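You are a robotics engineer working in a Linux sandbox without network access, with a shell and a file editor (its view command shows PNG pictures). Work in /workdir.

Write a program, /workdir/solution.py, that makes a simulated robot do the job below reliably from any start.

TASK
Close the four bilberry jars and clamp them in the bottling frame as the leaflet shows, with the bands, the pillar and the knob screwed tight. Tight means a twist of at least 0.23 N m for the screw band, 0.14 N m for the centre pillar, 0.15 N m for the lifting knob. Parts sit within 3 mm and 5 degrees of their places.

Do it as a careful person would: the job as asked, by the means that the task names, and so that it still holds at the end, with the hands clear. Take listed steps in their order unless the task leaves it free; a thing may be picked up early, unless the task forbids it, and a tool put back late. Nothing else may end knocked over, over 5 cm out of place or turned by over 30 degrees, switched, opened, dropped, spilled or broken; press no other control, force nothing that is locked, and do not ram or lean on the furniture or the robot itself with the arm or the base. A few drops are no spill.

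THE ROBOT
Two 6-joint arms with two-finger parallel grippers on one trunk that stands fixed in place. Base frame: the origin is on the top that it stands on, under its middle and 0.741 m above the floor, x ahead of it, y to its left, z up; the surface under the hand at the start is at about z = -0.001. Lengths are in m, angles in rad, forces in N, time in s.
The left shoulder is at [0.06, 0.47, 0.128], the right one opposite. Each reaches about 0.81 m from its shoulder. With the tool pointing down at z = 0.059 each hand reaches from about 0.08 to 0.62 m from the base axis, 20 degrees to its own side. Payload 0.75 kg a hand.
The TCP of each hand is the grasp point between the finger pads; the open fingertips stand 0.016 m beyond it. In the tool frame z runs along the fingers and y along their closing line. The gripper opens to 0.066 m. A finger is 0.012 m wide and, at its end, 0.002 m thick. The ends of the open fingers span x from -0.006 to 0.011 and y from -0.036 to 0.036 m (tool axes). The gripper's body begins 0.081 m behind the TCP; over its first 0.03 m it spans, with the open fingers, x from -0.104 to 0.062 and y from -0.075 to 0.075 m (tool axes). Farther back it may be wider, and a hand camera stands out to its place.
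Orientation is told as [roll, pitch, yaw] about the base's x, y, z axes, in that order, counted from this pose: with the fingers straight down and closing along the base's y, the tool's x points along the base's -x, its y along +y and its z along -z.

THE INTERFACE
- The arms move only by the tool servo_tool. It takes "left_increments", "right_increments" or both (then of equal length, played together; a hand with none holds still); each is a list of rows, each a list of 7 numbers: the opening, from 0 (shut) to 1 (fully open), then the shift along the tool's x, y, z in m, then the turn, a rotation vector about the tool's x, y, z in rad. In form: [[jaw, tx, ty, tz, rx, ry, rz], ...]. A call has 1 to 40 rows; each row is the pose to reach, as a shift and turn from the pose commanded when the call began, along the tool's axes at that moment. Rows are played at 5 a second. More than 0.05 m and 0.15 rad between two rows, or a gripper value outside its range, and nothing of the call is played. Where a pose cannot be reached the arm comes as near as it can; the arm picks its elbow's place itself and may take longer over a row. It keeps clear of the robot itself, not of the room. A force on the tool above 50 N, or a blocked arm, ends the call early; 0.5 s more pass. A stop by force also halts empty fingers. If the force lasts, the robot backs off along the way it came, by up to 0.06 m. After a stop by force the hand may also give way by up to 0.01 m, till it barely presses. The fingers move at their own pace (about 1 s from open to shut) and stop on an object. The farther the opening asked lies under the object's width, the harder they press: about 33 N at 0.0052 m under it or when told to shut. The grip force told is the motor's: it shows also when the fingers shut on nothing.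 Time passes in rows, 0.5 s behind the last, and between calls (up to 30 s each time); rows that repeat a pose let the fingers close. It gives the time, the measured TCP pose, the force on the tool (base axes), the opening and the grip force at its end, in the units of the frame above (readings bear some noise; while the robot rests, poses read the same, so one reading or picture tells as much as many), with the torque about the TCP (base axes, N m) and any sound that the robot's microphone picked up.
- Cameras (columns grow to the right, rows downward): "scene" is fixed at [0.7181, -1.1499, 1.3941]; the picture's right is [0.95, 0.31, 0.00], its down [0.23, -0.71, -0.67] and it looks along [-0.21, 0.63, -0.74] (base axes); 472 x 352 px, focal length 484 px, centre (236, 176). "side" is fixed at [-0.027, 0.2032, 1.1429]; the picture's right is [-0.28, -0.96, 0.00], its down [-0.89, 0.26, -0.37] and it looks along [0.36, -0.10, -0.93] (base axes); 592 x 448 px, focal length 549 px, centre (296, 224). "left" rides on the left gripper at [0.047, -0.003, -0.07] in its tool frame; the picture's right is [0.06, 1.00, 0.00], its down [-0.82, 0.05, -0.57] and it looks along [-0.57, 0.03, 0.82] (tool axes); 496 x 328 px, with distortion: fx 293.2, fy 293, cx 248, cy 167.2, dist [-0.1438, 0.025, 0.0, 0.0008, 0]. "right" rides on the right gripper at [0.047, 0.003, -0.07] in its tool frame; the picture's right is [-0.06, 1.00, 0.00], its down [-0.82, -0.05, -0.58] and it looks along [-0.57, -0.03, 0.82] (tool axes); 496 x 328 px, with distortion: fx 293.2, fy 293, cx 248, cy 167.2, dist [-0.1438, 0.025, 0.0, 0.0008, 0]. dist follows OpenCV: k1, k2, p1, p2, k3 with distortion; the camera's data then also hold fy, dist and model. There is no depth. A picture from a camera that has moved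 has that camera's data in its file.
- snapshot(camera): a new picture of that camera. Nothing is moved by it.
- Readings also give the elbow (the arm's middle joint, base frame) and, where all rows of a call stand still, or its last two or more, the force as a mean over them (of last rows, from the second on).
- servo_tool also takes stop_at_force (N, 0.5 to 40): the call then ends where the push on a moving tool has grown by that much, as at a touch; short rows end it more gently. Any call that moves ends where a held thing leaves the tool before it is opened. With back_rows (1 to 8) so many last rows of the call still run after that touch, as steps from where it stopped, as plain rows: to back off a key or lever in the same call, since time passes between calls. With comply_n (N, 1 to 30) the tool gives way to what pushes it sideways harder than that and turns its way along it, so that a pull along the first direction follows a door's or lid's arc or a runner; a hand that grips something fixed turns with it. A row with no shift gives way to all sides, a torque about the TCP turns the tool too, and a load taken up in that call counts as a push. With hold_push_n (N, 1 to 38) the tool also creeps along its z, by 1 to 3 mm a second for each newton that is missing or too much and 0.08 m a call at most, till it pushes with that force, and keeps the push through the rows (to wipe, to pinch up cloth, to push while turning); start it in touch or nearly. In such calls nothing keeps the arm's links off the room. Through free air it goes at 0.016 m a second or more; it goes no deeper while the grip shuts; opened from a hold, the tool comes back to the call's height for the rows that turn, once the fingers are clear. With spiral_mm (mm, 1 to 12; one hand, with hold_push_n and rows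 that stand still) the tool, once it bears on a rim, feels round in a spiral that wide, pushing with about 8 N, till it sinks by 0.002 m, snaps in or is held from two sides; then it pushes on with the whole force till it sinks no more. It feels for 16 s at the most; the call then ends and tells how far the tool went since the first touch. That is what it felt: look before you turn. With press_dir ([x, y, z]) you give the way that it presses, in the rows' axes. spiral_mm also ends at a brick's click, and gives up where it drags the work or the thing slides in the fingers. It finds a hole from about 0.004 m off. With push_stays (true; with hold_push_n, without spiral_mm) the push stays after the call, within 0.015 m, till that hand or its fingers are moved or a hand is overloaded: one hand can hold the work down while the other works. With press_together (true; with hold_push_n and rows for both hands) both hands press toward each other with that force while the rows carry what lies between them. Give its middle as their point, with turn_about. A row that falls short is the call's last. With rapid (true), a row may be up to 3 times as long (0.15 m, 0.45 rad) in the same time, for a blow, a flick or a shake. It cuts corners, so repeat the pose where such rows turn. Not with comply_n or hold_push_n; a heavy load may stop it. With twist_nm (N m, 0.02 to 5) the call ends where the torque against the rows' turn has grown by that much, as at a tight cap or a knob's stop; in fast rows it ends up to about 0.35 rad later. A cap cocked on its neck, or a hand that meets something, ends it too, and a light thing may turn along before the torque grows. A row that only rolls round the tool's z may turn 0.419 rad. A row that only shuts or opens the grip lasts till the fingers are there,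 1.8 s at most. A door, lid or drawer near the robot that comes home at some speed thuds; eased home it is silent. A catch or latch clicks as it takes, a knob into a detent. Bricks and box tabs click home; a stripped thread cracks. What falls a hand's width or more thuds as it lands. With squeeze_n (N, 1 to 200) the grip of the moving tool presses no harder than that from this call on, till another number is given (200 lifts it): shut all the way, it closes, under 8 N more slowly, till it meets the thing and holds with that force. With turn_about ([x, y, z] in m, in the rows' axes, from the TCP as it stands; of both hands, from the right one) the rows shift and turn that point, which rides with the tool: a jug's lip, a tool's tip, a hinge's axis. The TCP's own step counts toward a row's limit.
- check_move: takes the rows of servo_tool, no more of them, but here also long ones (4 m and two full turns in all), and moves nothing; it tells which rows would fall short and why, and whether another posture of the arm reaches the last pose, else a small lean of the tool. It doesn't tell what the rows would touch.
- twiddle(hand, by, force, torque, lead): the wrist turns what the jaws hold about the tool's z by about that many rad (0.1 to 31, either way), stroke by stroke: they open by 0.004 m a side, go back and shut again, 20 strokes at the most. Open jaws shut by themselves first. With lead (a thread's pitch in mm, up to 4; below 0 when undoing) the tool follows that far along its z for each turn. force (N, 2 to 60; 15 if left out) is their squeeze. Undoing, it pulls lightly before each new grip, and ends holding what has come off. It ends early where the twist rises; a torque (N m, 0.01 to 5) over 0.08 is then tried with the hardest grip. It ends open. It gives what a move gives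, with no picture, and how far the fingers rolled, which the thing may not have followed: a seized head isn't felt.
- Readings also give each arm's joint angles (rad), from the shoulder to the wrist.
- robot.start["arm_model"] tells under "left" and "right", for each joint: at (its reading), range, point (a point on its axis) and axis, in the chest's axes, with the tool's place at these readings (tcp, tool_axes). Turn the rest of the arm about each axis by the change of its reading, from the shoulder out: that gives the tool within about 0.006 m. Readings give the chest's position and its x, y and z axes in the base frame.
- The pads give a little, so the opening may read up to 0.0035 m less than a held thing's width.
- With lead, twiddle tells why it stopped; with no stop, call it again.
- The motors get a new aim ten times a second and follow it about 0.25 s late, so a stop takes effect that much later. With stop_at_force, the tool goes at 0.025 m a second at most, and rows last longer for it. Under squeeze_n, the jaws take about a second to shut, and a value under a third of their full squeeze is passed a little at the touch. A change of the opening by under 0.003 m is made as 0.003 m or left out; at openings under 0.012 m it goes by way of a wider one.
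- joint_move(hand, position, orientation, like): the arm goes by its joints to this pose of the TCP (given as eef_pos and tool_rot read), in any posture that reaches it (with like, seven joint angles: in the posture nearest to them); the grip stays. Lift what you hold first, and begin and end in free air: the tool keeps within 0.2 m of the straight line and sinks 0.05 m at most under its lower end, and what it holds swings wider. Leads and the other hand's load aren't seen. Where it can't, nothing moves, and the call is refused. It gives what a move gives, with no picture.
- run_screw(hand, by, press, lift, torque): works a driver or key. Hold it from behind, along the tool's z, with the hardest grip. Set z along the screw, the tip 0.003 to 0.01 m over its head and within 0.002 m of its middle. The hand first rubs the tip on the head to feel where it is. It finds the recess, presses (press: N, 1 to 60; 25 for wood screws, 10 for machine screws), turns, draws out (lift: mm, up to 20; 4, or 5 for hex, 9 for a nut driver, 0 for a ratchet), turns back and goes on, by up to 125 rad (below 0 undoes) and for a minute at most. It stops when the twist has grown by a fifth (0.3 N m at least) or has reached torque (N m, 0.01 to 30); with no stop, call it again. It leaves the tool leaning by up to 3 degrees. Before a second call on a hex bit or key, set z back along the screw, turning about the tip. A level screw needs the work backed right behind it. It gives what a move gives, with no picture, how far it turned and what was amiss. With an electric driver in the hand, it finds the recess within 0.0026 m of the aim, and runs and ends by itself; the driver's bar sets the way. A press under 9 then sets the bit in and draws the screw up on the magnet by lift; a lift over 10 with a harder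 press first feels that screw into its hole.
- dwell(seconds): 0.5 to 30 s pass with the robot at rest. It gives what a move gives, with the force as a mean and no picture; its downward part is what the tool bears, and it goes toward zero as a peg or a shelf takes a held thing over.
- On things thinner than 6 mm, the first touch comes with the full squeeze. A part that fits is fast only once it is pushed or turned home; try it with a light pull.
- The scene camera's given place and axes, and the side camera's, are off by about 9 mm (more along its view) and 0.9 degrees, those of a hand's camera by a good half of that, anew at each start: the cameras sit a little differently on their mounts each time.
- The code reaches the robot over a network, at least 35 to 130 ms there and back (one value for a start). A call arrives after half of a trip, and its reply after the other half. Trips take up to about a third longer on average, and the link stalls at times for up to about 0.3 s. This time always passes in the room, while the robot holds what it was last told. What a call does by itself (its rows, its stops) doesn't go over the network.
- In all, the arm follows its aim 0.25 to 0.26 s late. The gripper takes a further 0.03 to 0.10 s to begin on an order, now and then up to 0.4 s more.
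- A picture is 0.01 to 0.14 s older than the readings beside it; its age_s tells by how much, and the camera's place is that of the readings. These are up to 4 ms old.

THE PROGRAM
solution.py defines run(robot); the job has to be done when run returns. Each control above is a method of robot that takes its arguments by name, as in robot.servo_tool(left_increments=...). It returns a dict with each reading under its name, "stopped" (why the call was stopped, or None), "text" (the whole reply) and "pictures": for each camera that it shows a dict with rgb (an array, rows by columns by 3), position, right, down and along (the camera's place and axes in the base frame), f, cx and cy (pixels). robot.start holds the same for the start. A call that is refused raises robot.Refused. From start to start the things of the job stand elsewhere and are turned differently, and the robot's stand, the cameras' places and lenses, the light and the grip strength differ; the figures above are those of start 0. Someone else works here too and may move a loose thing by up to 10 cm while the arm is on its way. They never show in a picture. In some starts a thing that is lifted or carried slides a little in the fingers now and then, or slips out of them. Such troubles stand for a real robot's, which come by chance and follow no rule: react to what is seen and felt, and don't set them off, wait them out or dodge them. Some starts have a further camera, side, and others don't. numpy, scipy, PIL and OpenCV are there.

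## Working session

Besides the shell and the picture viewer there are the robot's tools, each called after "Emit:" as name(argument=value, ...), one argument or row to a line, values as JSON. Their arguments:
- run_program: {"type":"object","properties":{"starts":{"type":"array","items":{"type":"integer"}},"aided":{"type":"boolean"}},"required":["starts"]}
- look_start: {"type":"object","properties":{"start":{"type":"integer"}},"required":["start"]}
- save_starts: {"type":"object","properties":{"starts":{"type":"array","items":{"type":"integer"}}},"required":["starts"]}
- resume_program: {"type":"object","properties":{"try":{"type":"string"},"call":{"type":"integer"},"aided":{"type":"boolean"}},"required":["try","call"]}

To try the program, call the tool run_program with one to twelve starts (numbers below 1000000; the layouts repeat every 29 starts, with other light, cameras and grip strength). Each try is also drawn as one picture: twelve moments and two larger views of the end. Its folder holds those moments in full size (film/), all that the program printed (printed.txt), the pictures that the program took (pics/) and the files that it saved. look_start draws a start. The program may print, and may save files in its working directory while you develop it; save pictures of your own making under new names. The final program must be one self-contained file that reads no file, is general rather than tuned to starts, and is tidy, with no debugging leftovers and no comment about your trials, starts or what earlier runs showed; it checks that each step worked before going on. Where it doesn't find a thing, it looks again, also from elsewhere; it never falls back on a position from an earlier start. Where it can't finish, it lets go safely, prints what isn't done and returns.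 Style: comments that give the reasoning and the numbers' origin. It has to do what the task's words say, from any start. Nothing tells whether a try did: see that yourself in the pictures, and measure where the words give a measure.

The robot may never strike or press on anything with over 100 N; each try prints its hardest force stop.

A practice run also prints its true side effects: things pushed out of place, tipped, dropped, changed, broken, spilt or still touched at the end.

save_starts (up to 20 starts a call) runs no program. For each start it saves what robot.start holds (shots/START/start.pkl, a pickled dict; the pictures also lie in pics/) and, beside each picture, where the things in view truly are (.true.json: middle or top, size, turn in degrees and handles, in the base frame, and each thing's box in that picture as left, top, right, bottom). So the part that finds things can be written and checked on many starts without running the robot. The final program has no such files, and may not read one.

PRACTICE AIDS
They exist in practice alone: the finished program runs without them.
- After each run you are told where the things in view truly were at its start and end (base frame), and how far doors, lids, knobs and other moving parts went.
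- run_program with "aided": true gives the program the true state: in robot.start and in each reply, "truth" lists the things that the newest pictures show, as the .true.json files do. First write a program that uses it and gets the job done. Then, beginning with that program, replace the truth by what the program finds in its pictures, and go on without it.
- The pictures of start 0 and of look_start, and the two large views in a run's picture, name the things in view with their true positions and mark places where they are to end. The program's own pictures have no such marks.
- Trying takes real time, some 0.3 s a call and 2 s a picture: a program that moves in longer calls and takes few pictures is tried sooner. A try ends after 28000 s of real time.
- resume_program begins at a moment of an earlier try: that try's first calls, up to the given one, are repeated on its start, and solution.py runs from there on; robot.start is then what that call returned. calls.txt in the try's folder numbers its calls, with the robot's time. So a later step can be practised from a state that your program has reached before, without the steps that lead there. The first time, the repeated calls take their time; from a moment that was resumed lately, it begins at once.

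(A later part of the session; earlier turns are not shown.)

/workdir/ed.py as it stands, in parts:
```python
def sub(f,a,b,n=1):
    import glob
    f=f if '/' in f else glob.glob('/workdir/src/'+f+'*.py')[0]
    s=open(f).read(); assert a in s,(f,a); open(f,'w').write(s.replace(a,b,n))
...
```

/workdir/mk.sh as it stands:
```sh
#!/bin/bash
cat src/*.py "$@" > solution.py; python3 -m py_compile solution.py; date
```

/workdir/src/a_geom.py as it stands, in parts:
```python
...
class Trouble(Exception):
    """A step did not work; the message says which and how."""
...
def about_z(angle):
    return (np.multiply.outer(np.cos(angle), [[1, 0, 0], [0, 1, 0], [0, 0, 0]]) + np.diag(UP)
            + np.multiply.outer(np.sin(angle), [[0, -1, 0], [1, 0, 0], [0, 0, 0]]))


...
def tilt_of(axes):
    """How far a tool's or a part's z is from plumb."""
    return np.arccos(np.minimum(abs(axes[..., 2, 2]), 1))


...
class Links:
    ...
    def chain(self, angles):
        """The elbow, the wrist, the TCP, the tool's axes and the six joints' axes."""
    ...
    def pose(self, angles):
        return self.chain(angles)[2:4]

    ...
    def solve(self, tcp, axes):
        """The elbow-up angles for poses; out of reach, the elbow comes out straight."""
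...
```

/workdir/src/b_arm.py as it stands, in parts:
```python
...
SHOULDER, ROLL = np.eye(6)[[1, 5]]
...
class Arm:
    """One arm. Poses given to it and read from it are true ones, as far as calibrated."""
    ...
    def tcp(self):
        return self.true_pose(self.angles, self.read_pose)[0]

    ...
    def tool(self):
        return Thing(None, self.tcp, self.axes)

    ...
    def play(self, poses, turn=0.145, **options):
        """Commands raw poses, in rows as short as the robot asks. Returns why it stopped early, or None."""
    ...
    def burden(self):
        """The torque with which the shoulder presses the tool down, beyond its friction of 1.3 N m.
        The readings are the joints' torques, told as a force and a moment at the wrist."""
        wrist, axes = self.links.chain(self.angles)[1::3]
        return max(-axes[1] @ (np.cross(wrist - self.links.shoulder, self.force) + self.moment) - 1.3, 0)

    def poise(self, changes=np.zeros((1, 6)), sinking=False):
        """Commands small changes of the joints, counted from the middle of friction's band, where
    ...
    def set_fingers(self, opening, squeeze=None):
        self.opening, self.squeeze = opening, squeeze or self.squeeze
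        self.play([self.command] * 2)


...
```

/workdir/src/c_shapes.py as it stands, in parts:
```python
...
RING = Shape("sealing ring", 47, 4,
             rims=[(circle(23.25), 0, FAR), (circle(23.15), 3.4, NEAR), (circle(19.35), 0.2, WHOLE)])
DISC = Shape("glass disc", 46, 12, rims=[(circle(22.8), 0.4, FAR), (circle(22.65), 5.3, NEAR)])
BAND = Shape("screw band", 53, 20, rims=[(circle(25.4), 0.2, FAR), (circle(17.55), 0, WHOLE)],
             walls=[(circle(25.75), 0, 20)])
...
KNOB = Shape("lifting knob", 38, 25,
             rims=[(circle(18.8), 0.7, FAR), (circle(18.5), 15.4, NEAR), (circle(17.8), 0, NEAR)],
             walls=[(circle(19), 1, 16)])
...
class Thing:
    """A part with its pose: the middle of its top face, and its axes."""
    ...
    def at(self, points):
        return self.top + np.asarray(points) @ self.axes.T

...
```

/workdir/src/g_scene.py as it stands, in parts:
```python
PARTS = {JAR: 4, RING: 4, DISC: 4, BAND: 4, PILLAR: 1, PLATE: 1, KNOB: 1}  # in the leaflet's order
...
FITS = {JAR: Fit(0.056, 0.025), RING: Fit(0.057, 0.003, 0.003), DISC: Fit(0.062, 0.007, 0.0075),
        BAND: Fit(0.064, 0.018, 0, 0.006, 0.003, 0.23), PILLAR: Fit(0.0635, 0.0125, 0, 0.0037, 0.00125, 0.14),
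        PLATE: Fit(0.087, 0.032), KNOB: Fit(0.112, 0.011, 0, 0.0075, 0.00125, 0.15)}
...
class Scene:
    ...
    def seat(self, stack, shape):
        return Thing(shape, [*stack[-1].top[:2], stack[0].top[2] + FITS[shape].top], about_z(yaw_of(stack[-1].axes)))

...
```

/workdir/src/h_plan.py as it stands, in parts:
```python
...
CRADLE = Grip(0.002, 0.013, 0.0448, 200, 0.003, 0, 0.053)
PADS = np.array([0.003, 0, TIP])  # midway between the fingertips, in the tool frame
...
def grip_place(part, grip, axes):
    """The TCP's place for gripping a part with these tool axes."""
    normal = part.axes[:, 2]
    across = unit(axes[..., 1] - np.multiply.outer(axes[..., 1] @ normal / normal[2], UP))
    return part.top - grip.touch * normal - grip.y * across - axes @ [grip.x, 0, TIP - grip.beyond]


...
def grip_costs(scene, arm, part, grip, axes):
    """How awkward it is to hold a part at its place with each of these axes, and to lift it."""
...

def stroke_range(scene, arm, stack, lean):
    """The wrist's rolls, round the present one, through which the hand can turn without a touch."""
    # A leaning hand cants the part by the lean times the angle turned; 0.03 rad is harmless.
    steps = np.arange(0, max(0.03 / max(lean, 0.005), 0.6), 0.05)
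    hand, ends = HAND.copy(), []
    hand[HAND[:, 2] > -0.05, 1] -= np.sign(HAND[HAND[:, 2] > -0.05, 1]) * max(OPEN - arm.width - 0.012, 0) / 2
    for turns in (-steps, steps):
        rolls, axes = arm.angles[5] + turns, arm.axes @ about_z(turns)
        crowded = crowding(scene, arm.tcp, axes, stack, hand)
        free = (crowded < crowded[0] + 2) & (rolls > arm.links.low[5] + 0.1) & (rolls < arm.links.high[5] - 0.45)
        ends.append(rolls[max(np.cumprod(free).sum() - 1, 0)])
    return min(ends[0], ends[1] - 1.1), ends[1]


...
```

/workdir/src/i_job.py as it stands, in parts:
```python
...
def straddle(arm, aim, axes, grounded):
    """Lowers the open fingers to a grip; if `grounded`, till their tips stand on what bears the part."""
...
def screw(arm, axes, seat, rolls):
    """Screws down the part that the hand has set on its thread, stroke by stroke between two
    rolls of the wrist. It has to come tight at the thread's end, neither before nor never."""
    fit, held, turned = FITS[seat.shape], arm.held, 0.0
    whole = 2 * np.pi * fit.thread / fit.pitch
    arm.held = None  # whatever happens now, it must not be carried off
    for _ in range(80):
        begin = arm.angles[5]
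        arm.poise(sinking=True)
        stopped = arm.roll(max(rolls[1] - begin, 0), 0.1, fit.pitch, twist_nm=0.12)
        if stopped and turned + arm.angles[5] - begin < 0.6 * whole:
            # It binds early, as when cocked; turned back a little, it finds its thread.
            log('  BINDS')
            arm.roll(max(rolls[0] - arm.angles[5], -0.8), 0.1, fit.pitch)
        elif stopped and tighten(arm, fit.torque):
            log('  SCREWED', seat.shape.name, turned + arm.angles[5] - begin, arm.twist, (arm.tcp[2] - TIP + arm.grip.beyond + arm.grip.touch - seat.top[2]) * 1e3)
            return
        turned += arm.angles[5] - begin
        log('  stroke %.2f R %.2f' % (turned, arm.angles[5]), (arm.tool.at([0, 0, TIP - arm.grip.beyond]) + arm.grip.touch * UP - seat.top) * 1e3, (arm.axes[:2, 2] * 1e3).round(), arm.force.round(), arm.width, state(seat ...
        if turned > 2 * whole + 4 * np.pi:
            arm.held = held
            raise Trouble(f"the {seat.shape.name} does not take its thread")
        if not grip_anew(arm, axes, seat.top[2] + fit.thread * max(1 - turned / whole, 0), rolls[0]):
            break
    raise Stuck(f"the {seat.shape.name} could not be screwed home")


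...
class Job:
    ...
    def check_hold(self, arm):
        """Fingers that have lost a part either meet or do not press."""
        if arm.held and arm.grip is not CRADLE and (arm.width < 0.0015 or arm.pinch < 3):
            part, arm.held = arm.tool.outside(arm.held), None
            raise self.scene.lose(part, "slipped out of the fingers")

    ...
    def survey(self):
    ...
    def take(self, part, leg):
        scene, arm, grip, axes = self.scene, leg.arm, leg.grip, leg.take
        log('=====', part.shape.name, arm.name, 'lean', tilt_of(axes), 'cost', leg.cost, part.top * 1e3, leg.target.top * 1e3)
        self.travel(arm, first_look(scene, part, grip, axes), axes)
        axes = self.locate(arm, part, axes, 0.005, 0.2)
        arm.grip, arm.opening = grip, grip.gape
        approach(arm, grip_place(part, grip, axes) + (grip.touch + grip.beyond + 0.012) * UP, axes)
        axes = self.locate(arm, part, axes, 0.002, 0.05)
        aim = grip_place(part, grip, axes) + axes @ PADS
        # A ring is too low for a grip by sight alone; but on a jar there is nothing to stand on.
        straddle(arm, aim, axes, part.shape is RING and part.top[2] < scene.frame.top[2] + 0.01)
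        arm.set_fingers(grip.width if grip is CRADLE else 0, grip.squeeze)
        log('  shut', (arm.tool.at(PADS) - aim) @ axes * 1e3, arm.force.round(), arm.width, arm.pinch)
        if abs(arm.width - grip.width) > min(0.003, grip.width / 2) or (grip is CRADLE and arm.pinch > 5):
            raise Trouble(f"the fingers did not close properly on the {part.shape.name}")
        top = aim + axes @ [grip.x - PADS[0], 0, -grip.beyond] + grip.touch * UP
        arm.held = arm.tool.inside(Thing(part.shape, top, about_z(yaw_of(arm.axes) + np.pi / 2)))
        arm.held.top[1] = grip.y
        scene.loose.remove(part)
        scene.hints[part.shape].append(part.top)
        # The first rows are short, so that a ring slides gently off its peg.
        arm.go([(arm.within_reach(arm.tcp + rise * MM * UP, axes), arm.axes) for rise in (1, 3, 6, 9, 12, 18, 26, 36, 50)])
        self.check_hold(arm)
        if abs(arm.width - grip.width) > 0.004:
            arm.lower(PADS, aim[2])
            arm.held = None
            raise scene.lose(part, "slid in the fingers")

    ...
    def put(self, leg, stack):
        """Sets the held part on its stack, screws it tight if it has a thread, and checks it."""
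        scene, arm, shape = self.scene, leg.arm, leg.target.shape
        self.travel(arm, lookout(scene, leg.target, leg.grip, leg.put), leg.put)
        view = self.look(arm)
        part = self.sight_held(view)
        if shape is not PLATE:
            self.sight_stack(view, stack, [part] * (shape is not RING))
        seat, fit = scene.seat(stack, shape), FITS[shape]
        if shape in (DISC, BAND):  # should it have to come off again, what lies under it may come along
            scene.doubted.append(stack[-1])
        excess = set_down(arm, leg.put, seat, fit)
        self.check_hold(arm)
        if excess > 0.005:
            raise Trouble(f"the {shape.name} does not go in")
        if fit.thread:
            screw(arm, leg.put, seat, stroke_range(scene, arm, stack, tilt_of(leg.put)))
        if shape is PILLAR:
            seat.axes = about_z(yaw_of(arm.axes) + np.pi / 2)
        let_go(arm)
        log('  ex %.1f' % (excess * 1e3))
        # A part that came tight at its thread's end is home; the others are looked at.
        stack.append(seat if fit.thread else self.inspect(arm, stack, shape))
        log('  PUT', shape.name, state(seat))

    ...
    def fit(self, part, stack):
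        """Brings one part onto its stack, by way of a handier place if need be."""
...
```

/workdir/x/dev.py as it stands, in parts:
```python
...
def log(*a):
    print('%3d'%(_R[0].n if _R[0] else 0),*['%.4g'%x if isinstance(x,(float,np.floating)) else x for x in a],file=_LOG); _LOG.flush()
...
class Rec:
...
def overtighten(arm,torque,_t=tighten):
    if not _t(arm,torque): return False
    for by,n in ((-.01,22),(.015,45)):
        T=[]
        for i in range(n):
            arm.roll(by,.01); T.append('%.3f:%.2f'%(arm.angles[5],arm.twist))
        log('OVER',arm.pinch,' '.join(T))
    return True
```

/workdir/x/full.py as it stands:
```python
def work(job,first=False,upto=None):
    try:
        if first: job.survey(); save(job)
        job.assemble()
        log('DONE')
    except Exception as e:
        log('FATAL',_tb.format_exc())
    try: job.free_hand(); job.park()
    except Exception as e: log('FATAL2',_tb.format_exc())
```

```bash
cd /workdir && cat src/a_geom.py src/c_shapes.py; cat ed.py; grep -l REGRIP runs/04[345]*/log.txt
```

```text
"""Closes four bilberry jars and clamps them in the bottling frame.

The leaflet's order is kept: jars, sealing rings, glass discs, screw bands, centre pillar,
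keeper plate, lifting knob.

The arms' readings are off by degrees and the fits are about a millimetre wide, so the hand
cameras do the measuring:
  1. Both hands look over the table. Those pictures find the parts and the free room, and
     they calibrate each arm (joint offsets, sag, camera mount) and the table's height.
  2. Each part is looked at again from close by before it is taken, then in the fingers
     together with the frame before it is set in, and once more after it is let go.
Lengths are in m, angles in rad, forces in N.
"""
import functools
import itertools
from collections import namedtuple

import cv2
import numpy as np
from scipy import ndimage
from scipy.optimize import linear_sum_assignment, lsq_linear
from scipy.spatial.transform import Rotation


class Trouble(Exception):
    """A step did not work; the message says which and how."""


class Stuck(Exception):
    """The job cannot go on; the message says why."""


# ----------------------------------------------------------------------------------------
# Geometry and kinematics
# ----------------------------------------------------------------------------------------

UP = np.array([0.0, 0.0, 1.0])
DOWN = np.diag([-1.0, 1.0, -1.0])  # the tool's axes at roll = pitch = yaw = 0


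def rotation(vector):
    return Rotation.from_rotvec(np.reshape(vector, (-1, 3))).as_matrix().reshape(np.shape(vector) + (3,))


def rotation_vector(matrix):
    return Rotation.from_matrix(matrix).as_rotvec()


def about_z(angle):
    return (np.multiply.outer(np.cos(angle), [[1, 0, 0], [0, 1, 0], [0, 0, 0]]) + np.diag(UP)
            + np.multiply.outer(np.sin(angle), [[0, -1, 0], [1, 0, 0], [0, 0, 0]]))


def about_y(angle):
    return np.roll(about_z(angle), (-1, -1), (-2, -1))


def wrap(angle, period=2 * np.pi):
    return (angle + period / 2) % period - period / 2


def norm(vectors):
    return np.sqrt(np.einsum("...i,...i", vectors, vectors))


def unit(vectors):
    return vectors / np.maximum(norm(vectors), 1e-12)[..., None]


def bearing(vector):
    return np.arctan2(vector[..., 1], vector[..., 0])


def carried(offset):
    """Turns a shift and turn about one point into the same motion about a point `offset` away."""
    matrix = np.eye(6)
    matrix[:3, 3:] = np.cross(np.eye(3), offset).T
    return matrix


def tool_axes(yaw, lean=0.0):
    """Fingers down, closing line level; with lean > 0 they point ahead, along the yaw."""
    return about_z(yaw) @ about_y(-lean) @ DOWN


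def yaw_of(axes):
    return np.arctan2(-axes[..., 0, 1], axes[..., 1, 1])


def tilt_of(axes):
    """How far a tool's or a part's z is from plumb."""
    return np.arccos(np.minimum(abs(axes[..., 2, 2]), 1))


def lean_of(axes):
    return -np.arcsin(axes[..., 2, 0])


def ahead_of(axes):
    """The level direction in which a hand's camera looks."""
    return about_z(yaw_of(axes))[..., 0]


class Links:
    """One arm's kinematics, in angles of its own that are alike for both arms: waist,
    shoulder (0 upright), elbow (0 straight), forearm roll, wrist pitch, wrist roll."""

    REAL = [0, 1, 3, 4, 5, 6]  # the third of the seven readings belongs to no joint

    def __init__(self, model, chest):
        points = np.array(model["point"])[self.REAL] + chest
        self.shoulder, elbow, wrist = points[1], points[2], points[4]
        upper, fore = elbow - self.shoulder, wrist - elbow
        hand = np.array(model["tcp"]) + chest - wrist
        self.lengths = norm(np.array([upper, fore, hand]))
        axes = np.array(model["axis"])[self.REAL]
        self.signs = np.sign([axes[0, 2], 1, 1, axes[3] @ fore, 1, axes[5] @ hand])
        # The upper arm is cranked: it is not upright when the shoulder reads zero.
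        crank = np.arctan2(upper @ np.cross(axes[1], UP), upper[2]) - model["at"][1]
        self.zero = np.array([0, crank, -crank, 0, 0, 0])
        self.low, self.high = np.sort([self.angles(end) for end in np.transpose(model["range"])], 0)

    def angles(self, readings):
        return np.array(readings)[self.REAL] * self.signs + self.zero

    def chain(self, angles):
        """The elbow, the wrist, the TCP, the tool's axes and the six joints' axes."""
        a = np.moveaxis(np.asarray(angles), -1, 0)
        waist = about_z(a[0])
        fore = waist @ about_y(a[1] + a[2])
        rolled = fore @ about_z(a[3])
        tool = rolled @ about_y(a[4]) @ about_z(a[5])
        elbow = self.shoulder + self.lengths[0] * (waist @ about_y(a[1]))[..., 2]
        wrist = elbow + self.lengths[1] * fore[..., 2]
        tcp = wrist + self.lengths[2] * tool[..., 2]
        axes = [waist[..., 2], waist[..., 1], waist[..., 1], fore[..., 2], rolled[..., 1], tool[..., 2]]
        return elbow, wrist, tcp, tool, np.stack(axes, -2)

    def pose(self, angles):
        return self.chain(angles)[2:4]

    def jacobian(self, angles):
        """Shift of the TCP and turn of the tool (rows) for each joint (columns)."""
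        elbow, wrist, tcp, _, axes = self.chain(angles)
        pivots = np.array([self.shoulder, self.shoulder, elbow, wrist, wrist, wrist])
        return np.vstack([np.cross(axes, tcp - pivots).T, axes.T])

    def levers(self, angles):
        """Gravity's lever at each joint, the weight taken to sit in the gripper's body."""
        elbow, wrist, tcp, _, axes = self.chain(angles)
        pivots = np.array([self.shoulder, self.shoulder, elbow, wrist, wrist, wrist])
        return -np.cross(axes, (wrist + tcp) / 2 - pivots)[:, 2]

    def solve(self, tcp, axes):
        """The elbow-up angles for poses; out of reach, the elbow comes out straight."""
        upper, fore, hand = self.lengths
        wrist = tcp - hand * axes[..., 2] - self.shoulder
        waist = bearing(wrist)
        elbow = np.arccos(np.clip((norm(wrist) ** 2 - upper**2 - fore**2) / (2 * upper * fore), -1, 1))
        shoulder = np.arctan2(norm(wrist[..., :2]), wrist[..., 2]) - np.arctan2(
            fore * np.sin(elbow), upper + fore * np.cos(elbow))
        rest = np.swapaxes(about_z(waist) @ about_y(shoulder + elbow), -1, -2) @ axes
        return np.stack([waist, shoulder, elbow, np.arctan2(rest[..., 1, 2], rest[..., 0, 2]),
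                         np.arccos(np.clip(rest[..., 2, 2], -1, 1)),
                         np.arctan2(rest[..., 2, 1], -rest[..., 2, 0])], -1)


# ----------------------------------------------------------------------------------------
# The parts' shapes
# ----------------------------------------------------------------------------------------

MM = 0.001
NEAR, FAR, WHOLE = 1, -1, 0  # the half of a rim that shows as an edge, seen from the camera


def circle(radius, count=40):
    """Points of an outline (mm) and their outward normals."""
    normals = about_z(np.arange(count) * 2 * np.pi / count)[:, :2, 0]
    return radius * normals, normals


def flats(half, length, count, sides=4, middle=(0, 0)):
    """The same for the straight stretches of a regular polygon."""
    turns = about_z(np.arange(sides) * 2 * np.pi / sides)[:, None, :2]
    points = half * turns[..., 0] + np.linspace(-0.5, 0.5, count)[:, None] * length * turns[..., 1]
    return points.reshape(-1, 2) + middle, np.repeat(turns[:, 0, :, 0], count, 0)


def rounded_square(half, corner):
    points, normals = circle(corner)
    return points + (half - corner) * np.sign(normals.round(6)), normals


class Shape:
    """A kind of part, told in mm from the middle of its top face.

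    `rims` are (outline, depth under the top, visible half); `walls` are (outline, from depth,
    to depth) and give the two upright edges of the silhouette. As an obstacle it is a prism
    of this `width` and `height` with rounded corners; its upper end lies `above` the top.
    """

    def __init__(self, name, width, height, rims=(), walls=(), sides=0, corner=None, above=0):
        self.name, self.rims, self.walls, self.sides = name, rims, walls, sides
        self.width, self.height, self.above = width * MM, height * MM, above * MM
        self.corner = corner * MM if corner else self.width / 2

    def edges(self, eye):
        """Points on the edges that show from `eye`, and the edges' directions there."""
        points, tangents = [], []
        for (outline, normals), depth, half in self.rims:
            facing = (unit(eye[:2] / MM - outline) * normals).sum(1)
            shown = (facing * half > 0.1) | (half == WHOLE)
            points.append(np.column_stack([outline, np.full(len(outline), -depth)])[shown])
            tangents.append(np.cross(UP, np.pad(normals, [(0, 0), (0, 1)]))[shown])
        for (outline, _), upper, lower in self.walls:
            if norm(eye[:2] / MM) > 1.3 * norm(outline).max():
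                aside = wrap(bearing(eye[:2] / MM - outline) - bearing(eye))
                for corner in outline[[aside.argmin(), aside.argmax()]]:
                    depths = np.arange(upper + 2, lower - 1, 4)
                    points.append(np.column_stack([np.tile(corner, (len(depths), 1)), -depths]))
                    tangents.append(np.tile(UP, (len(depths), 1)))
        return np.vstack(points) * MM, np.vstack(tangents)


# The sizes are read off close pictures of the parts.
POCKETS = [(x, y) for x in (-56, 56) for y in (-56, 56)]
FRAME = Shape("bottling frame", 200, 32, sides=4, corner=2,
              rims=[(flats(100, 190, 32), 0, WHOLE), (flats(100, 170, 8), 28, NEAR)]
              + [(flats(26.6, 46, 8, middle=pocket), 0.3, WHOLE) for pocket in POCKETS])
JAR = Shape("jar", 52, 81, sides=4, corner=11.5,
            rims=[(circle(16.8), 0.5, WHOLE), (circle(22.3), 4, FAR), (circle(16.6), 11.7, FAR),
                  (circle(24.3), 16.4, NEAR), (flats(26, 26, 8), 79, NEAR), (flats(22.8, 30, 8), 76.3, NEAR),
                  (flats(25.8, 28, 6), 26, FAR)],
            walls=[(rounded_square(26, 11.5), 28, 76), (rounded_square(22.7, 6.5), 28, 76)])
MOUTH = Shape("jar", 52, 81, rims=JAR.rims[:4])
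RING = Shape("sealing ring", 47, 4,
             rims=[(circle(23.25), 0, FAR), (circle(23.15), 3.4, NEAR), (circle(19.35), 0.2, WHOLE)])
DISC = Shape("glass disc", 46, 12, rims=[(circle(22.8), 0.4, FAR), (circle(22.65), 5.3, NEAR)])
BAND = Shape("screw band", 53, 20, rims=[(circle(25.4), 0.2, FAR), (circle(17.55), 0, WHOLE)],
             walls=[(circle(25.75), 0, 20)])
PILLAR = Shape("centre pillar", 22, 62, sides=6, above=33,
               rims=[(flats(11.1, 8, 4, 6), 0, WHOLE), (flats(11.1, 8, 4, 6), 62, NEAR), (circle(3.3, 12), -33, FAR)],
               walls=[(flats(11.1, 12.8, 2, 6), 0, 62), (circle(3.5), -30, -2)])
PLATE = Shape("keeper plate", 176, 22, above=-18,
              rims=[(circle(13.8), 0.3, WHOLE), (circle(4.1, 16), 0, WHOLE), (circle(87.7, 80), 19, WHOLE)])
KNOB = Shape("lifting knob", 38, 25,
             rims=[(circle(18.8), 0.7, FAR), (circle(18.5), 15.4, NEAR), (circle(17.8), 0, NEAR)],
             walls=[(circle(19), 1, 16)])
SPOT = Shape("seat", 1, 1)  # the middle of a pocket or of the frame, level with the frame's top
RACK = Shape("ring rack", 96, 12)  # the stretch of the rack's board round one peg
ARM_BASE = [Shape("base plate", 212, 20, corner=2), Shape("waist", 186, 165)]
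TRUNK_FOOT = Shape("trunk's foot", 106, 80)


class Thing:
    """A part with its pose: the middle of its top face, and its axes."""

    def __init__(self, shape, top, axes=np.eye(3)):
        self.shape, self.top, self.axes = shape, np.array(top, float), axes

    def moved(self, twist):
        return Thing(self.shape, self.top + twist[:3], rotation(twist[3:]) @ self.axes)

    def at(self, points):
        return self.top + np.asarray(points) @ self.axes.T

    @property
    def foot(self):
        return self.at([0, 0, -self.shape.height])

    @property
    def askew(self):
        """Whether it leans by more than a fit errs (3 degrees)."""
        return tilt_of(self.axes) > 0.052

    def inside(self, other):
        """Another thing as told from this one."""
        return Thing(other.shape, (other.top - self.top) @ self.axes, self.axes.T @ other.axes)

    def outside(self, other):
        """The reverse of `inside`."""
        return Thing(other.shape, self.at(other.top), self.axes @ other.axes)

    def become(self, other):
        self.top, self.axes = other.top, other.axes

    def gap(self, points):
        """How far points lie beside it, seen from above."""
        straight = self.shape.width / 2 - self.shape.corner
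        x, y = np.moveaxis(abs((points - self.top)[..., :2] @ self.axes[:2, :2]) - straight, -1, 0)
        return np.hypot(np.maximum(x, 0), np.maximum(y, 0)) + np.minimum(np.maximum(x, y), 0) - self.shape.corner

    def hides(self, points, eye, margin=MM):
        """Whether the lines of sight to these points pass through it."""
        sight, offset = eye - points, (self.top - points)[..., :2]
        heights = self.top[2] + np.array([-self.shape.height, self.shape.above])
        first, last = (np.clip((z - points[..., 2]) / sight[..., 2], 0, 1) for z in heights)
        nearest = np.clip((offset * sight[..., :2]).sum(-1) / (norm(sight[..., :2]) ** 2 + 1e-9), first, last)
        return (last > first) & (self.gap(points + nearest[..., None] * sight) < margin)


def sub(f,a,b,n=1):
    import glob
    f=f if '/' in f else glob.glob('/workdir/src/'+f+'*.py')[0]
    s=open(f).read(); assert a in s,(f,a); open(f,'w').write(s.replace(a,b,n))
def between(f,a,b,new):
    import glob
    f=f if '/' in f else glob.glob('/workdir/src/'+f+'*.py')[0]
    s=open(f).read(); i=s.index(a); j=s.index(b,i) if b else len(s); open(f,'w').write(s[:i]+new+s[j:])
runs/045_start142/log.txt
```

```bash
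cd /workdir && cp -r src /tmp/src_045 && cat > /tmp/a.py <<'E'
from ed import *
sub('i','''        aim = grip_place(part, grip, axes) + axes @ PADS
        # A ring is too low for a grip by sight alone; but on a jar there is nothing to stand on.
        straddle(arm, aim, axes, part.shape is RING and part.top[2] < scene.frame.top[2] + 0.01)
        arm.set_fingers(grip.width if grip is CRADLE else 0, grip.squeeze)
        log('  shut', (arm.tool.at(PADS) - aim) @ axes * 1e3, arm.force.round(), arm.width, arm.pinch)
''','''        for turn in (0, 0.26, 0.13, 0.26):
            if turn:
                arm.set_fingers(grip.gape)
                beside = about_z([turn, -turn]) @ axes
                axes = beside[grip_costs(scene, arm, part, grip, beside).argmin()]
            aim = grip_place(part, grip, axes) + axes @ PADS
            # A ring is too low for a grip by sight alone; but on a jar there is nothing to stand on.
            straddle(arm, aim, axes, part.shape is RING and part.top[2] < scene.frame.top[2] + 0.01)
            arm.set_fingers(grip.width if grip is CRADLE else 0, grip.squeeze)
            log('  shut', (arm.tool.at(PADS) - aim) @ axes * 1e3, arm.force.round(), arm.width, arm.pinch)
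            # Pads that have bitten into a ring's 4 mm wall cling to it on opening, so they try beside that place.
            if not (grip.y and 0.002 < arm.width < 0.00375):
                break
''')
sub('b','''        """The torque with which the shoulder presses the tool down, beyond its friction of 1.3 N m.
        The readings are the joints' torques, told as a force and a moment at the wrist."""
        wrist, axes = self.links.chain(self.angles)[1::3]
        return max(-axes[1] @ (np.cross(wrist - self.links.shoulder, self.force) + self.moment) - 1.3, 0)
''','''        """The torque with which the shoulder presses the tool down (below zero: pulls it up), beyond
        its friction of 1.3 N m. The readings tell the joints' torques as a force and a moment at the wrist."""
        wrist, axes = self.links.chain(self.angles)[1::3]
        torque = -axes[1] @ (np.cross(wrist - self.links.shoulder, self.force) + self.moment)
        return torque - np.clip(torque, -1.3, 1.3)
''')
sub('b','''    @property
    def twist(self):''','''    def comes_up(self):
        """Whether the tool follows a pull of some 3 N by the shoulder."""
        self.poise()
        free, command = self.tcp[2] + 0.004, self.links.solve(*self.command)
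        for step in np.arange(0.006, 0.06, 0.003):
            self.play([self.links.pose(command - step * SHOULDER)] * 2)
            log('    pull', step * 1e3, (self.tcp[2] - free) * 1e3 + 4, self.burden, self.force.round(), self.width)
            if self.tcp[2] > free or self.burden < -1.2:
                break
        self.way = -SHOULDER
        return self.tcp[2] > free

    @property
    def twist(self):''')
sub('i','''    rolls of the wrist. It has to come tight at the thread's end, neither before nor never."""''',
'''    rolls of the wrist. It has to come tight at the thread's end, neither before nor never.
    Returns False, with the part still in the hand, if that has missed its thread."""''')
sub('i','''    for _ in range(80):
        begin''','''    for stroke in range(80):
        begin''')
sub('i','''            return
        turned +=''','''            return True
        turned +=''')
sub('i','''        if turned > 2 * whole + 4 * np.pi:
            arm.held = held
            raise Trouble(f"the {seat.shape.name} does not take its thread")
''','''        # The knob would topple off the stud's end, so it is tried with a pull before the fingers first open.
        if turned > 2 * whole + 4 * np.pi or (seat.shape is KNOB and stroke == 0 and arm.comes_up()):
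            arm.held = held
            log('  MISSED')
            return False
''')
sub('i','''        excess = set_down(arm, leg.put, seat, fit)
        self.check_hold(arm)
        if excess > 0.005:
            raise Trouble(f"the {shape.name} does not go in")
        if fit.thread:
            screw(arm, leg.put, seat, stroke_range(scene, arm, stack, tilt_of(leg.put)))
''','''        # The stud is found from 1 mm off, and sight errs by up to twice that; so further tries go round the first.
        for offset in [np.zeros(3), *0.0015 * about_z(np.arange(6 * (shape is KNOB)) * 2.4)[..., 0]]:
            excess = set_down(arm, leg.put, Thing(shape, seat.top + offset, seat.axes), fit)
            self.check_hold(arm)
            if excess < 0.005 and (not fit.thread or screw(arm, leg.put, seat, stroke_range(scene, arm, stack, leg.put))):
                break
        else:
            raise Trouble(f"the {shape.name} does not go in")
''')
sub('h','def stroke_range(scene, arm, stack, lean):','def stroke_range(scene, arm, stack, planned):')
sub('h','max(0.03 / max(lean, 0.005), 0.6)','max(0.03 / max(tilt_of(planned), 0.005), 0.6)')
E
python3 - < /tmp/a.py
cat > x/e8.py <<'E'
_sd=set_down; _cnt=[0]
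def set_down(arm,axes,seat,fit):
    if fit is FITS[KNOB]:
        _cnt[0]+=1
        if _cnt[0]<=2:
            st=Arm.stir
            Arm.stir=lambda s,p,a,r,n,sinking=False: 0 if sinking else st(s,p,a,r,n)
            r=_sd(arm,axes,Thing(KNOB,seat.top+(.0035*axes[:,1] if _cnt[0]==1 else .001*axes[:,0]),seat.axes),fit)
            Arm.stir=st
            return min(r,.004)
    return _sd(arm,axes,seat,fit)
def run(robot):
    job=Job(Rec(robot)); job.survey()
    for s in (RING,DISC,BAND): del PARTS[s]
    work(job)
E
./mk.sh x/dev.py x/full.py x/e8.py
```

```text
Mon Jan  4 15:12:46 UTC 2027
```

Emit:
run_program(
  starts=[142,123,99,72,125,118],
  aided=true,
)

```text
start 142: the program ran to its end; ended at 473 s after 265 calls; force stops 0; side effects: none; picture: runs/047_start142/film.png
truly, at the start (base frame, m): bottling frame middle [0.39, 0.033, 0.021], turned -97.0 degrees; bilberry jar middle [0.197, 0.359, 0.038], turned -70.0 degrees; sealing ring middle [0.297, -0.14, 0.024], turned -87.0 degrees; glass disc middle [0.163, -0.336, 0.004], turned -143.0 degrees; bilberry jar middle [0.45, 0.225, 0.038], turned -116.0 degrees; sealing ring middle [0.371, -0.135, 0.024], turned -87.0 degrees; glass disc middle [0.079, -0.166, 0.004], turned -47.0 degrees; bilberry jar middle [0.145, 0.234, 0.038], turned -150.0 degrees; sealing ring middle [0.445, -0.131, 0.024], turned -87.0 degrees; glass disc middle [0.508, -0.218, 0.004], turned 86.0 degrees; bilberry jar middle [0.316, 0.216, 0.038], turned 113.0 degrees; sealing ring middle [0.519, -0.127, 0.024], turned -87.0 degrees; glass disc middle [0.228, -0.252, 0.004], turned 93.0 degrees; keeper plate middle [0.393, 0.438, 0.009], turned -64.0 degrees; screw band middle [0.165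, -0.166, 0.008], turned 13.0 degrees; screw band middle [0.575, -0.289, 0.008], turned 82.0 degrees
truly, at the end (base frame, m): bottling frame middle [0.389, 0.033, 0.021], turned -97.0 degrees; bilberry jar middle [0.438, -0.03, 0.045], turned 84.0 degrees; sealing ring middle [0.297, -0.14, 0.024], turned -87.0 degrees; glass disc middle [0.163, -0.336, 0.004], turned -143.0 degrees; bilberry jar middle [0.394, 0.254, 0.024], turned -116.0 degrees; sealing ring middle [0.371, -0.135, 0.024], turned -87.0 degrees; glass disc middle [0.079, -0.166, 0.004], turned -47.0 degrees; bilberry jar middle [0.327, -0.015, 0.045], turned 173.0 degrees; sealing ring middle [0.445, -0.131, 0.024], turned -87.0 degrees; glass disc middle [0.508, -0.218, 0.004], turned 86.0 degrees; bilberry jar middle [0.452, 0.081, 0.045], turned 84.0 degrees; sealing ring middle [0.519, -0.127, 0.024], turned -87.0 degrees; glass disc middle [0.228, -0.252, 0.004], turned 93.0 degrees; keeper plate middle [0.393, 0.438, 0.009], turned -64.0 degrees; screw band middle [0.165, -0.166, 0.008], turned 13.0 degrees; screw band middle [0.575, -0.289, 0.008], turned 82.0 degrees

start 123: the program ran to its end; ended at 825 s after 402 calls; force stops 0; side effects: none; picture: runs/047_start123/film.png
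truly, at the start (base frame, m): bottling frame middle [0.321, -0.019, 0.022], turned -82.0 degrees; bilberry jar middle [0.1, 0.241, 0.039], turned 43.0 degrees; sealing ring middle [0.296, -0.191, 0.025], turned -78.0 degrees; glass disc middle [0.427, -0.424, 0.005], turned -169.0 degrees; bilberry jar middle [0.132, 0.073, 0.039], turned 168.0 degrees; sealing ring middle [0.368, -0.175, 0.025], turned -78.0 degrees; glass disc middle [0.526, -0.36, 0.005], turned -5.0 degrees; bilberry jar middle [0.489, 0.014, 0.039], turned 20.0 degrees; sealing ring middle [0.441, -0.159, 0.025], turned -78.0 degrees; glass disc middle [0.117, -0.098, 0.005], turned 155.0 degrees; bilberry jar middle [0.33, 0.216, 0.039], turned -51.0 degrees; sealing ring middle [0.513, -0.144, 0.025], turned -78.0 degrees; glass disc middle [0.507, -0.276, 0.005], turned -94.0 degrees; keeper plate middle [0.326, 0.395, 0.01], turned 91.0 degrees; screw band middle [0.396, -0.28, 0.009], turned -77.0 degrees; screw band middle [0.152, -0.211, 0.009], turned -89.0 degrees
truly, at the end (base frame, m): bottling frame middle [0.32, -0.021, 0.022], turned -82.0 degrees; bilberry jar middle [0.258, 0.026, 0.046], turned 8.0 degrees; sealing ring middle [0.296, -0.191, 0.025], turned -78.0 degrees; glass disc middle [0.427, -0.424, 0.005], turned -169.0 degrees; bilberry jar middle [0.384, -0.07, 0.046], turned 98.0 degrees; sealing ring middle [0.368, -0.175, 0.025], turned -78.0 degrees; glass disc middle [0.526, -0.36, 0.005], turned -5.0 degrees; bilberry jar middle [0.273, -0.084, 0.046], turned 9.0 degrees; sealing ring middle [0.441, -0.159, 0.025], turned -78.0 degrees; glass disc middle [0.117, -0.098, 0.005], turned 155.0 degrees; bilberry jar middle [0.368, 0.042, 0.046], turned -81.0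 degrees; sealing ring middle [0.513, -0.144, 0.025], turned -78.0 degrees; glass disc middle [0.507, -0.276, 0.005], turned -94.0 degrees; keeper plate middle [0.32, -0.022, 0.107], turned 29.0 degrees; screw band middle [0.396, -0.28, 0.009], turned -77.0 degrees; screw band middle [0.152, -0.211, 0.009], turned -89.0 degrees

start 99: the program ran to its end; ended at 762 s after 377 calls; force stops 0; side effects: none; picture: runs/047_start99/film.png
truly, at the start (base frame, m): bottling frame middle [0.351, 0.031, 0.019], turned -91.0 degrees; bilberry jar middle [0.163, 0.129, 0.037], turned 81.0 degrees; sealing ring middle [0.309, -0.198, 0.022], turned -81.0 degrees; glass disc middle [0.534, -0.384, 0.002], turned 20.0 degrees; bilberry jar middle [0.175, 0.271, 0.037], turned -44.0 degrees; sealing ring middle [0.382, -0.186, 0.022], turned -81.0 degrees; glass disc middle [0.445, -0.435, 0.002], turned -48.0 degrees; bilberry jar middle [0.269, 0.193, 0.037], turned 170.0 degrees; sealing ring middle [0.455, -0.174, 0.022], turned -81.0 degrees; glass disc middle [0.181, -0.173, 0.002], turned -14.0 degrees; bilberry jar middle [0.567, 0.27, 0.037], turned 32.0 degrees; sealing ring middle [0.528, -0.162, 0.022], turned -81.0 degrees; glass disc middle [0.508, 0.025, 0.002], turned 29.0 degrees; keeper plate middle [0.292, 0.451, 0.007], turned -75.0 degrees; screw band middle [0.477, -0.297, 0.006], turned 163.0 degrees; screw band middle [0.145, -0.269, 0.006], turned -29.0 degrees
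truly, at the end (base frame, m): bottling frame middle [0.351, 0.031, 0.019], turned -91.0 degrees; bilberry jar middle [0.294, -0.024, 0.044], turned 90.0 degrees; sealing ring middle [0.309, -0.198, 0.022], turned -81.0 degrees; glass disc middle [0.534, -0.384, 0.002], turned 20.0 degrees; bilberry jar middle [0.296, 0.088, 0.044], turned -91.0 degrees; sealing ring middle [0.382, -0.186, 0.022], turned -81.0 degrees; glass disc middle [0.445, -0.435, 0.002], turned -48.0 degrees; bilberry jar middle [0.408, 0.086, 0.044], turned 180.0 degrees; sealing ring middle [0.455, -0.174, 0.022], turned -81.0 degrees; glass disc middle [0.181, -0.173, 0.002], turned -14.0 degrees; bilberry jar middle [0.406, -0.026, 0.044], turned -1.0 degrees; sealing ring middle [0.528, -0.162, 0.022], turned -81.0 degrees; glass disc middle [0.508, 0.025, 0.002], turned 29.0 degrees; keeper plate middle [0.35, 0.031, 0.105], turned -161.0 degrees; screw band middle [0.477, -0.297, 0.006], turned 163.0 degrees; screw band middle [0.145, -0.269, 0.006], turned -29.0 degrees

start 72: the program ran to its end; ended at 816 s after 399 calls; force stops 0; side effects: none; picture: runs/047_start72/film.png
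truly, at the start (base frame, m): bottling frame middle [0.357, 0.069, 0.02], turned -103.0 degrees; bilberry jar middle [0.29, 0.256, 0.038], turned 160.0 degrees; sealing ring middle [0.265, -0.063, 0.023], turned -103.0 degrees; glass disc middle [0.343, -0.17, 0.004], turned -137.0 degrees; bilberry jar middle [0.158, 0.071, 0.038], turned -95.0 degrees; sealing ring middle [0.337, -0.08, 0.023], turned -103.0 degrees; glass disc middle [0.297, -0.389, 0.004], turned 97.0 degrees; bilberry jar middle [0.525, 0.071, 0.038], turned 130.0 degrees; sealing ring middle [0.41, -0.096, 0.023], turned -103.0 degrees; glass disc middle [0.076, -0.093, 0.004], turned 71.0 degrees; bilberry jar middle [0.377, 0.246, 0.038], turned -165.0 degrees; sealing ring middle [0.482, -0.113, 0.023], turned -103.0 degrees; glass disc middle [0.577, -0.266, 0.004], turned -169.0 degrees; keeper plate middle [0.502, 0.377, 0.008], turned 169.0 degrees; screw band middle [0.162, -0.231, 0.007], turned -145.0 degrees; screw band middle [0.116, 0.0, 0.007], turned -1.0 degrees
truly, at the end (base frame, m): bottling frame middle [0.357, 0.071, 0.02], turned -103.0 degrees; bilberry jar middle [0.315, 0.138, 0.045], turned 167.0 degrees; sealing ring middle [0.265, -0.063, 0.023], turned -103.0 degrees; glass disc middle [0.343, -0.17, 0.004], turned -137.0 degrees; bilberry jar middle [0.424, 0.113, 0.045], turned -14.0 degrees; sealing ring middle [0.337, -0.08, 0.023], turned -103.0 degrees; glass disc middle [0.297, -0.389, 0.004], turned 97.0 degrees; bilberry jar middle [0.399, 0.004, 0.045], turned 167.0 degrees; sealing ring middle [0.41, -0.096, 0.023], turned -103.0 degrees; glass disc middle [0.076, -0.093, 0.004], turned 71.0 degrees; bilberry jar middle [0.29, 0.029, 0.045],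 turned 77.0 degrees; sealing ring middle [0.482, -0.113, 0.023], turned -103.0 degrees; glass disc middle [0.577, -0.266, 0.004], turned -169.0 degrees; keeper plate middle [0.356, 0.072, 0.106], turned 165.0 degrees; screw band middle [0.162, -0.231, 0.007], turned -145.0 degrees; screw band middle [0.116, 0.0, 0.007], turned -1.0 degrees

start 125: the program ran to its end; ended at 753 s after 379 calls; force stops 0; side effects: none; picture: runs/047_start125/film.png
truly, at the start (base frame, m): bottling frame middle [0.314, 0.012, 0.022], turned -100.0 degrees; bilberry jar middle [0.102, 0.042, 0.04], turned -26.0 degrees; sealing ring middle [0.232, -0.125, 0.025], turned -101.0 degrees; glass disc middle [0.122, -0.066, 0.005], turned -58.0 degrees; bilberry jar middle [0.357, 0.255, 0.04], turned 126.0 degrees; sealing ring middle [0.304, -0.139, 0.025], turned -101.0 degrees; glass disc middle [0.107, -0.15, 0.005], turned 136.0 degrees; bilberry jar middle [0.49, 0.11, 0.04], turned 101.0 degrees; sealing ring middle [0.377, -0.153, 0.025], turned -101.0 degrees; glass disc middle [0.307, -0.393, 0.005], turned 152.0 degrees; bilberry jar middle [0.583, 0.316, 0.04], turned 166.0 degrees; sealing ring middle [0.45, -0.168, 0.025], turned -101.0 degrees; glass disc middle [0.482, -0.048, 0.005], turned -27.0 degrees; keeper plate middle [0.353, 0.434, 0.01], turned -100.0 degrees; screw band middle [0.035, -0.226, 0.009], turned 52.0 degrees; screw band middle [0.301, -0.263, 0.009], turned -180.0 degrees
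truly, at the end (base frame, m): bottling frame middle [0.314, 0.013, 0.022], turned -100.0 degrees; bilberry jar middle [0.359, -0.052, 0.047], turned -100.0 degrees; sealing ring middle [0.232, -0.125, 0.025], turned -101.0 degrees; glass disc middle [0.122, -0.066, 0.005], turned -58.0 degrees; bilberry jar middle [0.268, 0.078, 0.047], turned 80.0 degrees; sealing ring middle [0.304, -0.139, 0.025], turned -101.0 degrees; glass disc middle [0.107, -0.15, 0.005], turned 136.0 degrees; bilberry jar middle [0.249, -0.033, 0.047], turned 81.0 degrees; sealing ring middle [0.377, -0.153, 0.025], turned -101.0 degrees; glass disc middle [0.307, -0.393, 0.005], turned 152.0 degrees; bilberry jar middle [0.378, 0.059, 0.047], turned 80.0 degrees; sealing ring middle [0.45, -0.168, 0.025], turned -101.0 degrees; glass disc middle [0.482, -0.048, 0.005], turned -27.0 degrees; keeper plate middle [0.314, 0.012, 0.108], turned 168.0 degrees; screw band middle [0.035, -0.226, 0.009], turned 52.0 degrees; screw band middle [0.301, -0.263, 0.009], turned -180.0 degrees

start 118: the program ran to its end; ended at 758 s after 392 calls; force stops 0; side effects: none; picture: runs/047_start118/film.png
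truly, at the start (base frame, m): bottling frame middle [0.362, -0.022, 0.014], turned -75.0 degrees; bilberry jar middle [0.137, 0.062, 0.031], turned 15.0 degrees; sealing ring middle [0.324, -0.185, 0.017], turned -81.0 degrees; glass disc middle [0.223, -0.193, -0.003], turned -38.0 degrees; bilberry jar middle [0.421, 0.236, 0.031], turned 3.0 degrees; sealing ring middle [0.397, -0.174, 0.017], turned -81.0 degrees; glass disc middle [0.519, 0.018, -0.003], turned -141.0 degrees; bilberry jar middle [0.131, 0.181, 0.031], turned 29.0 degrees; sealing ring middle [0.47, -0.163, 0.017], turned -81.0 degrees; glass disc middle [0.149, -0.081, -0.003], turned 21.0 degrees; bilberry jar middle [0.263, 0.189, 0.031], turned 161.0 degrees; sealing ring middle [0.543, -0.151, 0.017], turned -81.0 degrees; glass disc middle [0.328, -0.292, -0.003], turned -149.0 degrees; keeper plate middle [0.26, 0.434, 0.002], turned 109.0 degrees; screw band middle [0.581, -0.427, 0.001], turned 65.0 degrees; screw band middle [0.482, -0.476, 0.001], turned -90.0 degrees
truly, at the end (base frame, m): bottling frame middle [0.361, -0.023, 0.014], turned -75.0 degrees; bilberry jar middle [0.43, -0.063, 0.038], turned -75.0 degrees; sealing ring middle [0.324, -0.185, 0.017], turned -81.0 degrees; glass disc middle [0.223, -0.193, -0.003], turned -38.0 degrees; bilberry jar middle [0.401, 0.045, 0.038], turned -75.0 degrees; sealing ring middle [0.397, -0.174, 0.017], turned -81.0 degrees; glass disc middle [0.519, 0.018, -0.003], turned -141.0 degrees; bilberry jar middle [0.322, -0.092, 0.038], turned 16.0 degrees; sealing ring middle [0.47, -0.163, 0.017], turned -81.0 degrees; glass disc middle [0.149, -0.081, -0.003], turned 21.0 degrees; bilberry jar middle [0.293, 0.016, 0.038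], turned 105.0 degrees; sealing ring middle [0.543, -0.151, 0.017], turned -81.0 degrees; glass disc middle [0.328, -0.292, -0.003], turned -149.0 degrees; keeper plate middle [0.362, -0.023, 0.099], turned 170.0 degrees; screw band middle [0.581, -0.427, 0.001], turned 65.0 degrees; screw band middle [0.482, -0.476, 0.001], turned -90.0 degrees
```

```bash
cd /workdir && ./lr 047; for s in 123 99 72 125 118; do echo == $s; awk '/===== lifting knob/{on=1} on' runs/047_start$s/log.txt | grep -E "pull|MISSED|SCREWED| pose" | awk '/pull/{printf "(%s %.1f %.1f) ",$3,$4,$5; next} {print substr($0,1,60)}' | uniq; done
```

```text
118 J [90 jar is not where it was] ? J J Js I P regrip374 regrip382 regrip387 FATAL 387 <run_path>.Stuck: the lifting knob could not be screwed home
123 J J Js J I P Ksss DONE 400
125 J J J J I P Ksss DONE 377
142 J [94 jar slipped out of fingers] ? J J [173 jar slipped out of fingers] ? ? ? ? ? ? FATAL 264 <run_path>.Stuck: a jar was not found
72 J J J J I P [269 lifting knob is not where it was] ? Kssssss DONE 397
99 J J J J Is P Ksss DONE 375
== 123
290   pose [-1.33 -0.19 -0.54] tilt [4. 6.] F [-2.  8.  4.] 
315   pose [ 0.49  0.22 10.32] tilt [-5.  1.] F [ -7. -13.  
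(6 0.4 0.0) (9 0.7 0.0) (12 2.1 0.0) (15 2.1 -0.1) (18 2.3 -1.4) 396   SCREWED lifting knob 40.42 0.2778 -1.965
== 99
278   pose [-1.16  0.59  0.11] tilt [-2. -2.] F [ -2. -10.  
300   pose [ 0.48 -0.18 10.41] tilt [-9. 14.] F [-7. 11.  4.
(6 -0.1 0.0) (9 -0.0 -1.0) (12 -0.1 -0.1) (15 -0.1 -0.5) (18 -0.0 -2.9) 371   SCREWED lifting knob 40.22 0.3091 -0.9376
== 72
293   pose [-4.33  0.94  1.35] tilt [-3.  6.] F [-1.  3.  5.
314   pose [ 0.43 -0.52 10.79] tilt [ 0. 15.] F [-7.  8.  1.
(6 -0.0 0.0) (9 -0.0 0.0) (12 -0.0 -0.7) (15 -0.0 -0.4) (18 0.6 -0.8) (21 0.7 -0.5) (24 0.7 -0.2) (27 3.7 -0.8) (30 3.7 -0.4) (33 4.2 -1.0) 327   MISSED
333   pose [-0.19 -0.14 10.09] tilt [ 6. -6.] F [-4.  5.  4.
(6 -0.0 -1.2) 393   SCREWED lifting knob 37.9 0.281 -0.09072
== 125
285   pose [-0.45 -0.01 10.66] tilt [-6. 13.] F [-6. 11.  2.
(6 1.6 0.0) (9 1.6 0.0) (12 1.6 0.0) (15 1.6 0.0) (18 1.6 0.0) (21 2.0 -0.4) (24 2.0 -0.1) (27 2.0 -0.4) (30 2.4 -0.5) (33 4.7 -1.4) 298   MISSED
306   pose [ 0.21 -1.47  7.19] tilt [ 14. -16.] F [-4.  4.  
(6 0.1 -2.9) 373   SCREWED lifting knob 37.99 0.2759 -2.363
== 118
341   pose [-1.99 -0.04  0.78] tilt [0. 9.] F [-1.  5.  6.] 
364   pose [ 0.51  0.43 10.5 ] tilt [-5. -8.] F [ -9. -13.  
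(6 -0.0 -1.0) (9 1.0 -1.4) 
```

```bash
cd /workdir && grep -n -B22 -A6 -m1 TROUBLE runs/047_start142/log.txt | grep -v centre | cut -c1-200; grep -n -A14 -m1 "===== jar" runs/045_start142/log.txt | grep -v centre | cut -c1-200; ./lr 045
```

```text
37- 74     lower 2.986 -0.9092 0
38- 74   pose [-0.73 -0.07 18.09] tilt [-13.  -6.] F [ 3. -3.  2.] w 0.0516
39- 76     lower 2.578 0.9807 0
40- 77     lower 2.5 -0.4218 1.097
41- 78     lower 2.5 -0.4218 2.828
42- 78   pose [-0.96  0.09 -0.42] tilt [-0. -2.] F [-6.  7.  4.] w 0.0516
43- 78   pose [-0.96  0.09 -0.42] tilt [-0. -2.] F [-6.  7.  4.] w 0.0516
44- 82   ex -0.4
45- 83 SEE 5 frame bottling frame sup 0.96 seen 0.21 d [ 0.31 -0.11 -0.41] [ 0.69  0.29 -1.23]
46- 83 SEE 6 set jar sup 0.61 seen 0.79 d [0.79 0.51 0.91] [ -1.07  -8.65 -11.96]
47- 83   RESULT jar [ 0.53  0.28 -1.17] tilt 0.5 sup 0.61 | TRUE off 7 top 88 tilt 0 fr -97 [390.  33.]
48- 83   PUT jar | TRUE off 7 top 88 tilt 0 fr -97 [390.  33.]
49- 83 SAVED
50- 83 ===== jar left lean 0.05 cost 1.278 [320.97 215.97  77.24] [457.71  82.35  84.44]
51- 85 SEE 7 take jar sup 0.76 seen 1.00 d [0.47 1.18 0.29] [ 0.5  -0.02 10.87]
52- 87 SEE 8 take jar sup 0.78 seen 0.91 d [ 0.47  0.32 -0.09] [ 2.83 -0.11 61.19]
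56- 91     lower 8.353 0.2633 0
57- 93   shut [ 0.55 -1.04 -0.22] [ 2. -2.  2.] 0.0521 24.8
58- 94    [servo_tool] stopped in row 10 (left hand): the held thing left the tool | STOP
59: 94 TROUBLE the jar slipped out of the fingers
60- 98 SAVED
61- 98 SEARCH jar False [317.43 217.36 127.99]
62-105   found jar 0.686 0.7142 [313.25 205.63  77.24]
63-105 ===== jar left lean 0.05 cost 1.079 [313.25 205.63  77.24] [457.71  82.35  84.44]
64-107 SEE 9 take jar sup 0.75 seen 1.00 d [-0.18  0.32  0.81] [  5.79  -0.16 120.94]
65-109 SEE 10 take jar sup 0.75 seen 0.88 d [ 0.34 -0.11 -0.51] [ -0.99  -0.05 -20.4 ]
24: 55 ===== jar left lean 0.5 cost 9.988 [201.07 358.1   77.18] [444.17 -28.66  84.18]
25- 59 SEE 1 take jar sup 0.71 seen 1.00 d [-0.26  0.68 -0.46] [ 0.61 -0.    1.14]
26- 61 SEE 2 take jar sup 0.72 seen 0.61 d [-0.46  0.22  0.92] [17.42 -0.08 31.93]
30- 65     lower 6.415 1.199 0
31- 67   shut [-0.12 -0.16 -1.42] [-1.  1. -0.] 0.0516 25.6
32- 70 SEE 3 held jar sup 0.59 seen 0.87 d [-0.92  0.03  3.14] [ 0.18 25.55  0.01]
33- 70 SEE 4 frame bottling frame sup 0.84 seen 0.21 d [-0.53  1.12  0.14] [-1.35 -0.38 -2.79]
116 Js J J J R R R R D D D [469 disc is not where it was] ? D B B B B Is P K DONE 989
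118 J J J J R [236 fingers did not close properly on ring] [242 ring is not where it was] ? R R R D D D D B B Bss Bs Is Ps K DONE 990
121 [76 jar does not go in] ? Jss J J J R R R R D D D D Bs B B Bs I P K DONE 1035
123 J J J J [230 ring sits askew] R R R R D D D D B B B B I P Ksss DONE 995
125 J J [118 jar is not where it was] ? J J R R R [395 ring sits askew] R D D D D B B B B I P K DONE 996
128 J J J J R R R [401 ring sits askew] R D D D D Bss B B B I P Ksss DONE 1015
135 J J Js Js R R R R D D D D B B Bs B I P K DONE 998
136 J J J J R R R wedged353 wedged356 wedged359 wedged362 [371 ring needs another grip] R D D [476 disc is not where it was] ? D D B B Bs B I P K DONE 978
137 J J J J R R R R D D D D Bs B B B Issss P K DONE 1022
138 [63 jar does not show in fingers] ? J J J J R R R [423 ring is not on its seat] ? ? ? ? ? ? ? FATAL 517 <run_path>.Stuck: a sealing ring was not found
142 ? J J J Jss R R wedged308 wedged311 R R [410 disc is not where it was] ? D D D D B B Bs B I P regrip966 regrip970 regrip974 FATAL 974 <run_path>.Stuck: the lifting knob could not be screwed home
143 ? ? J J Js J R R R R D D D D B binds632 B B B I P Ksss DONE 1017
```

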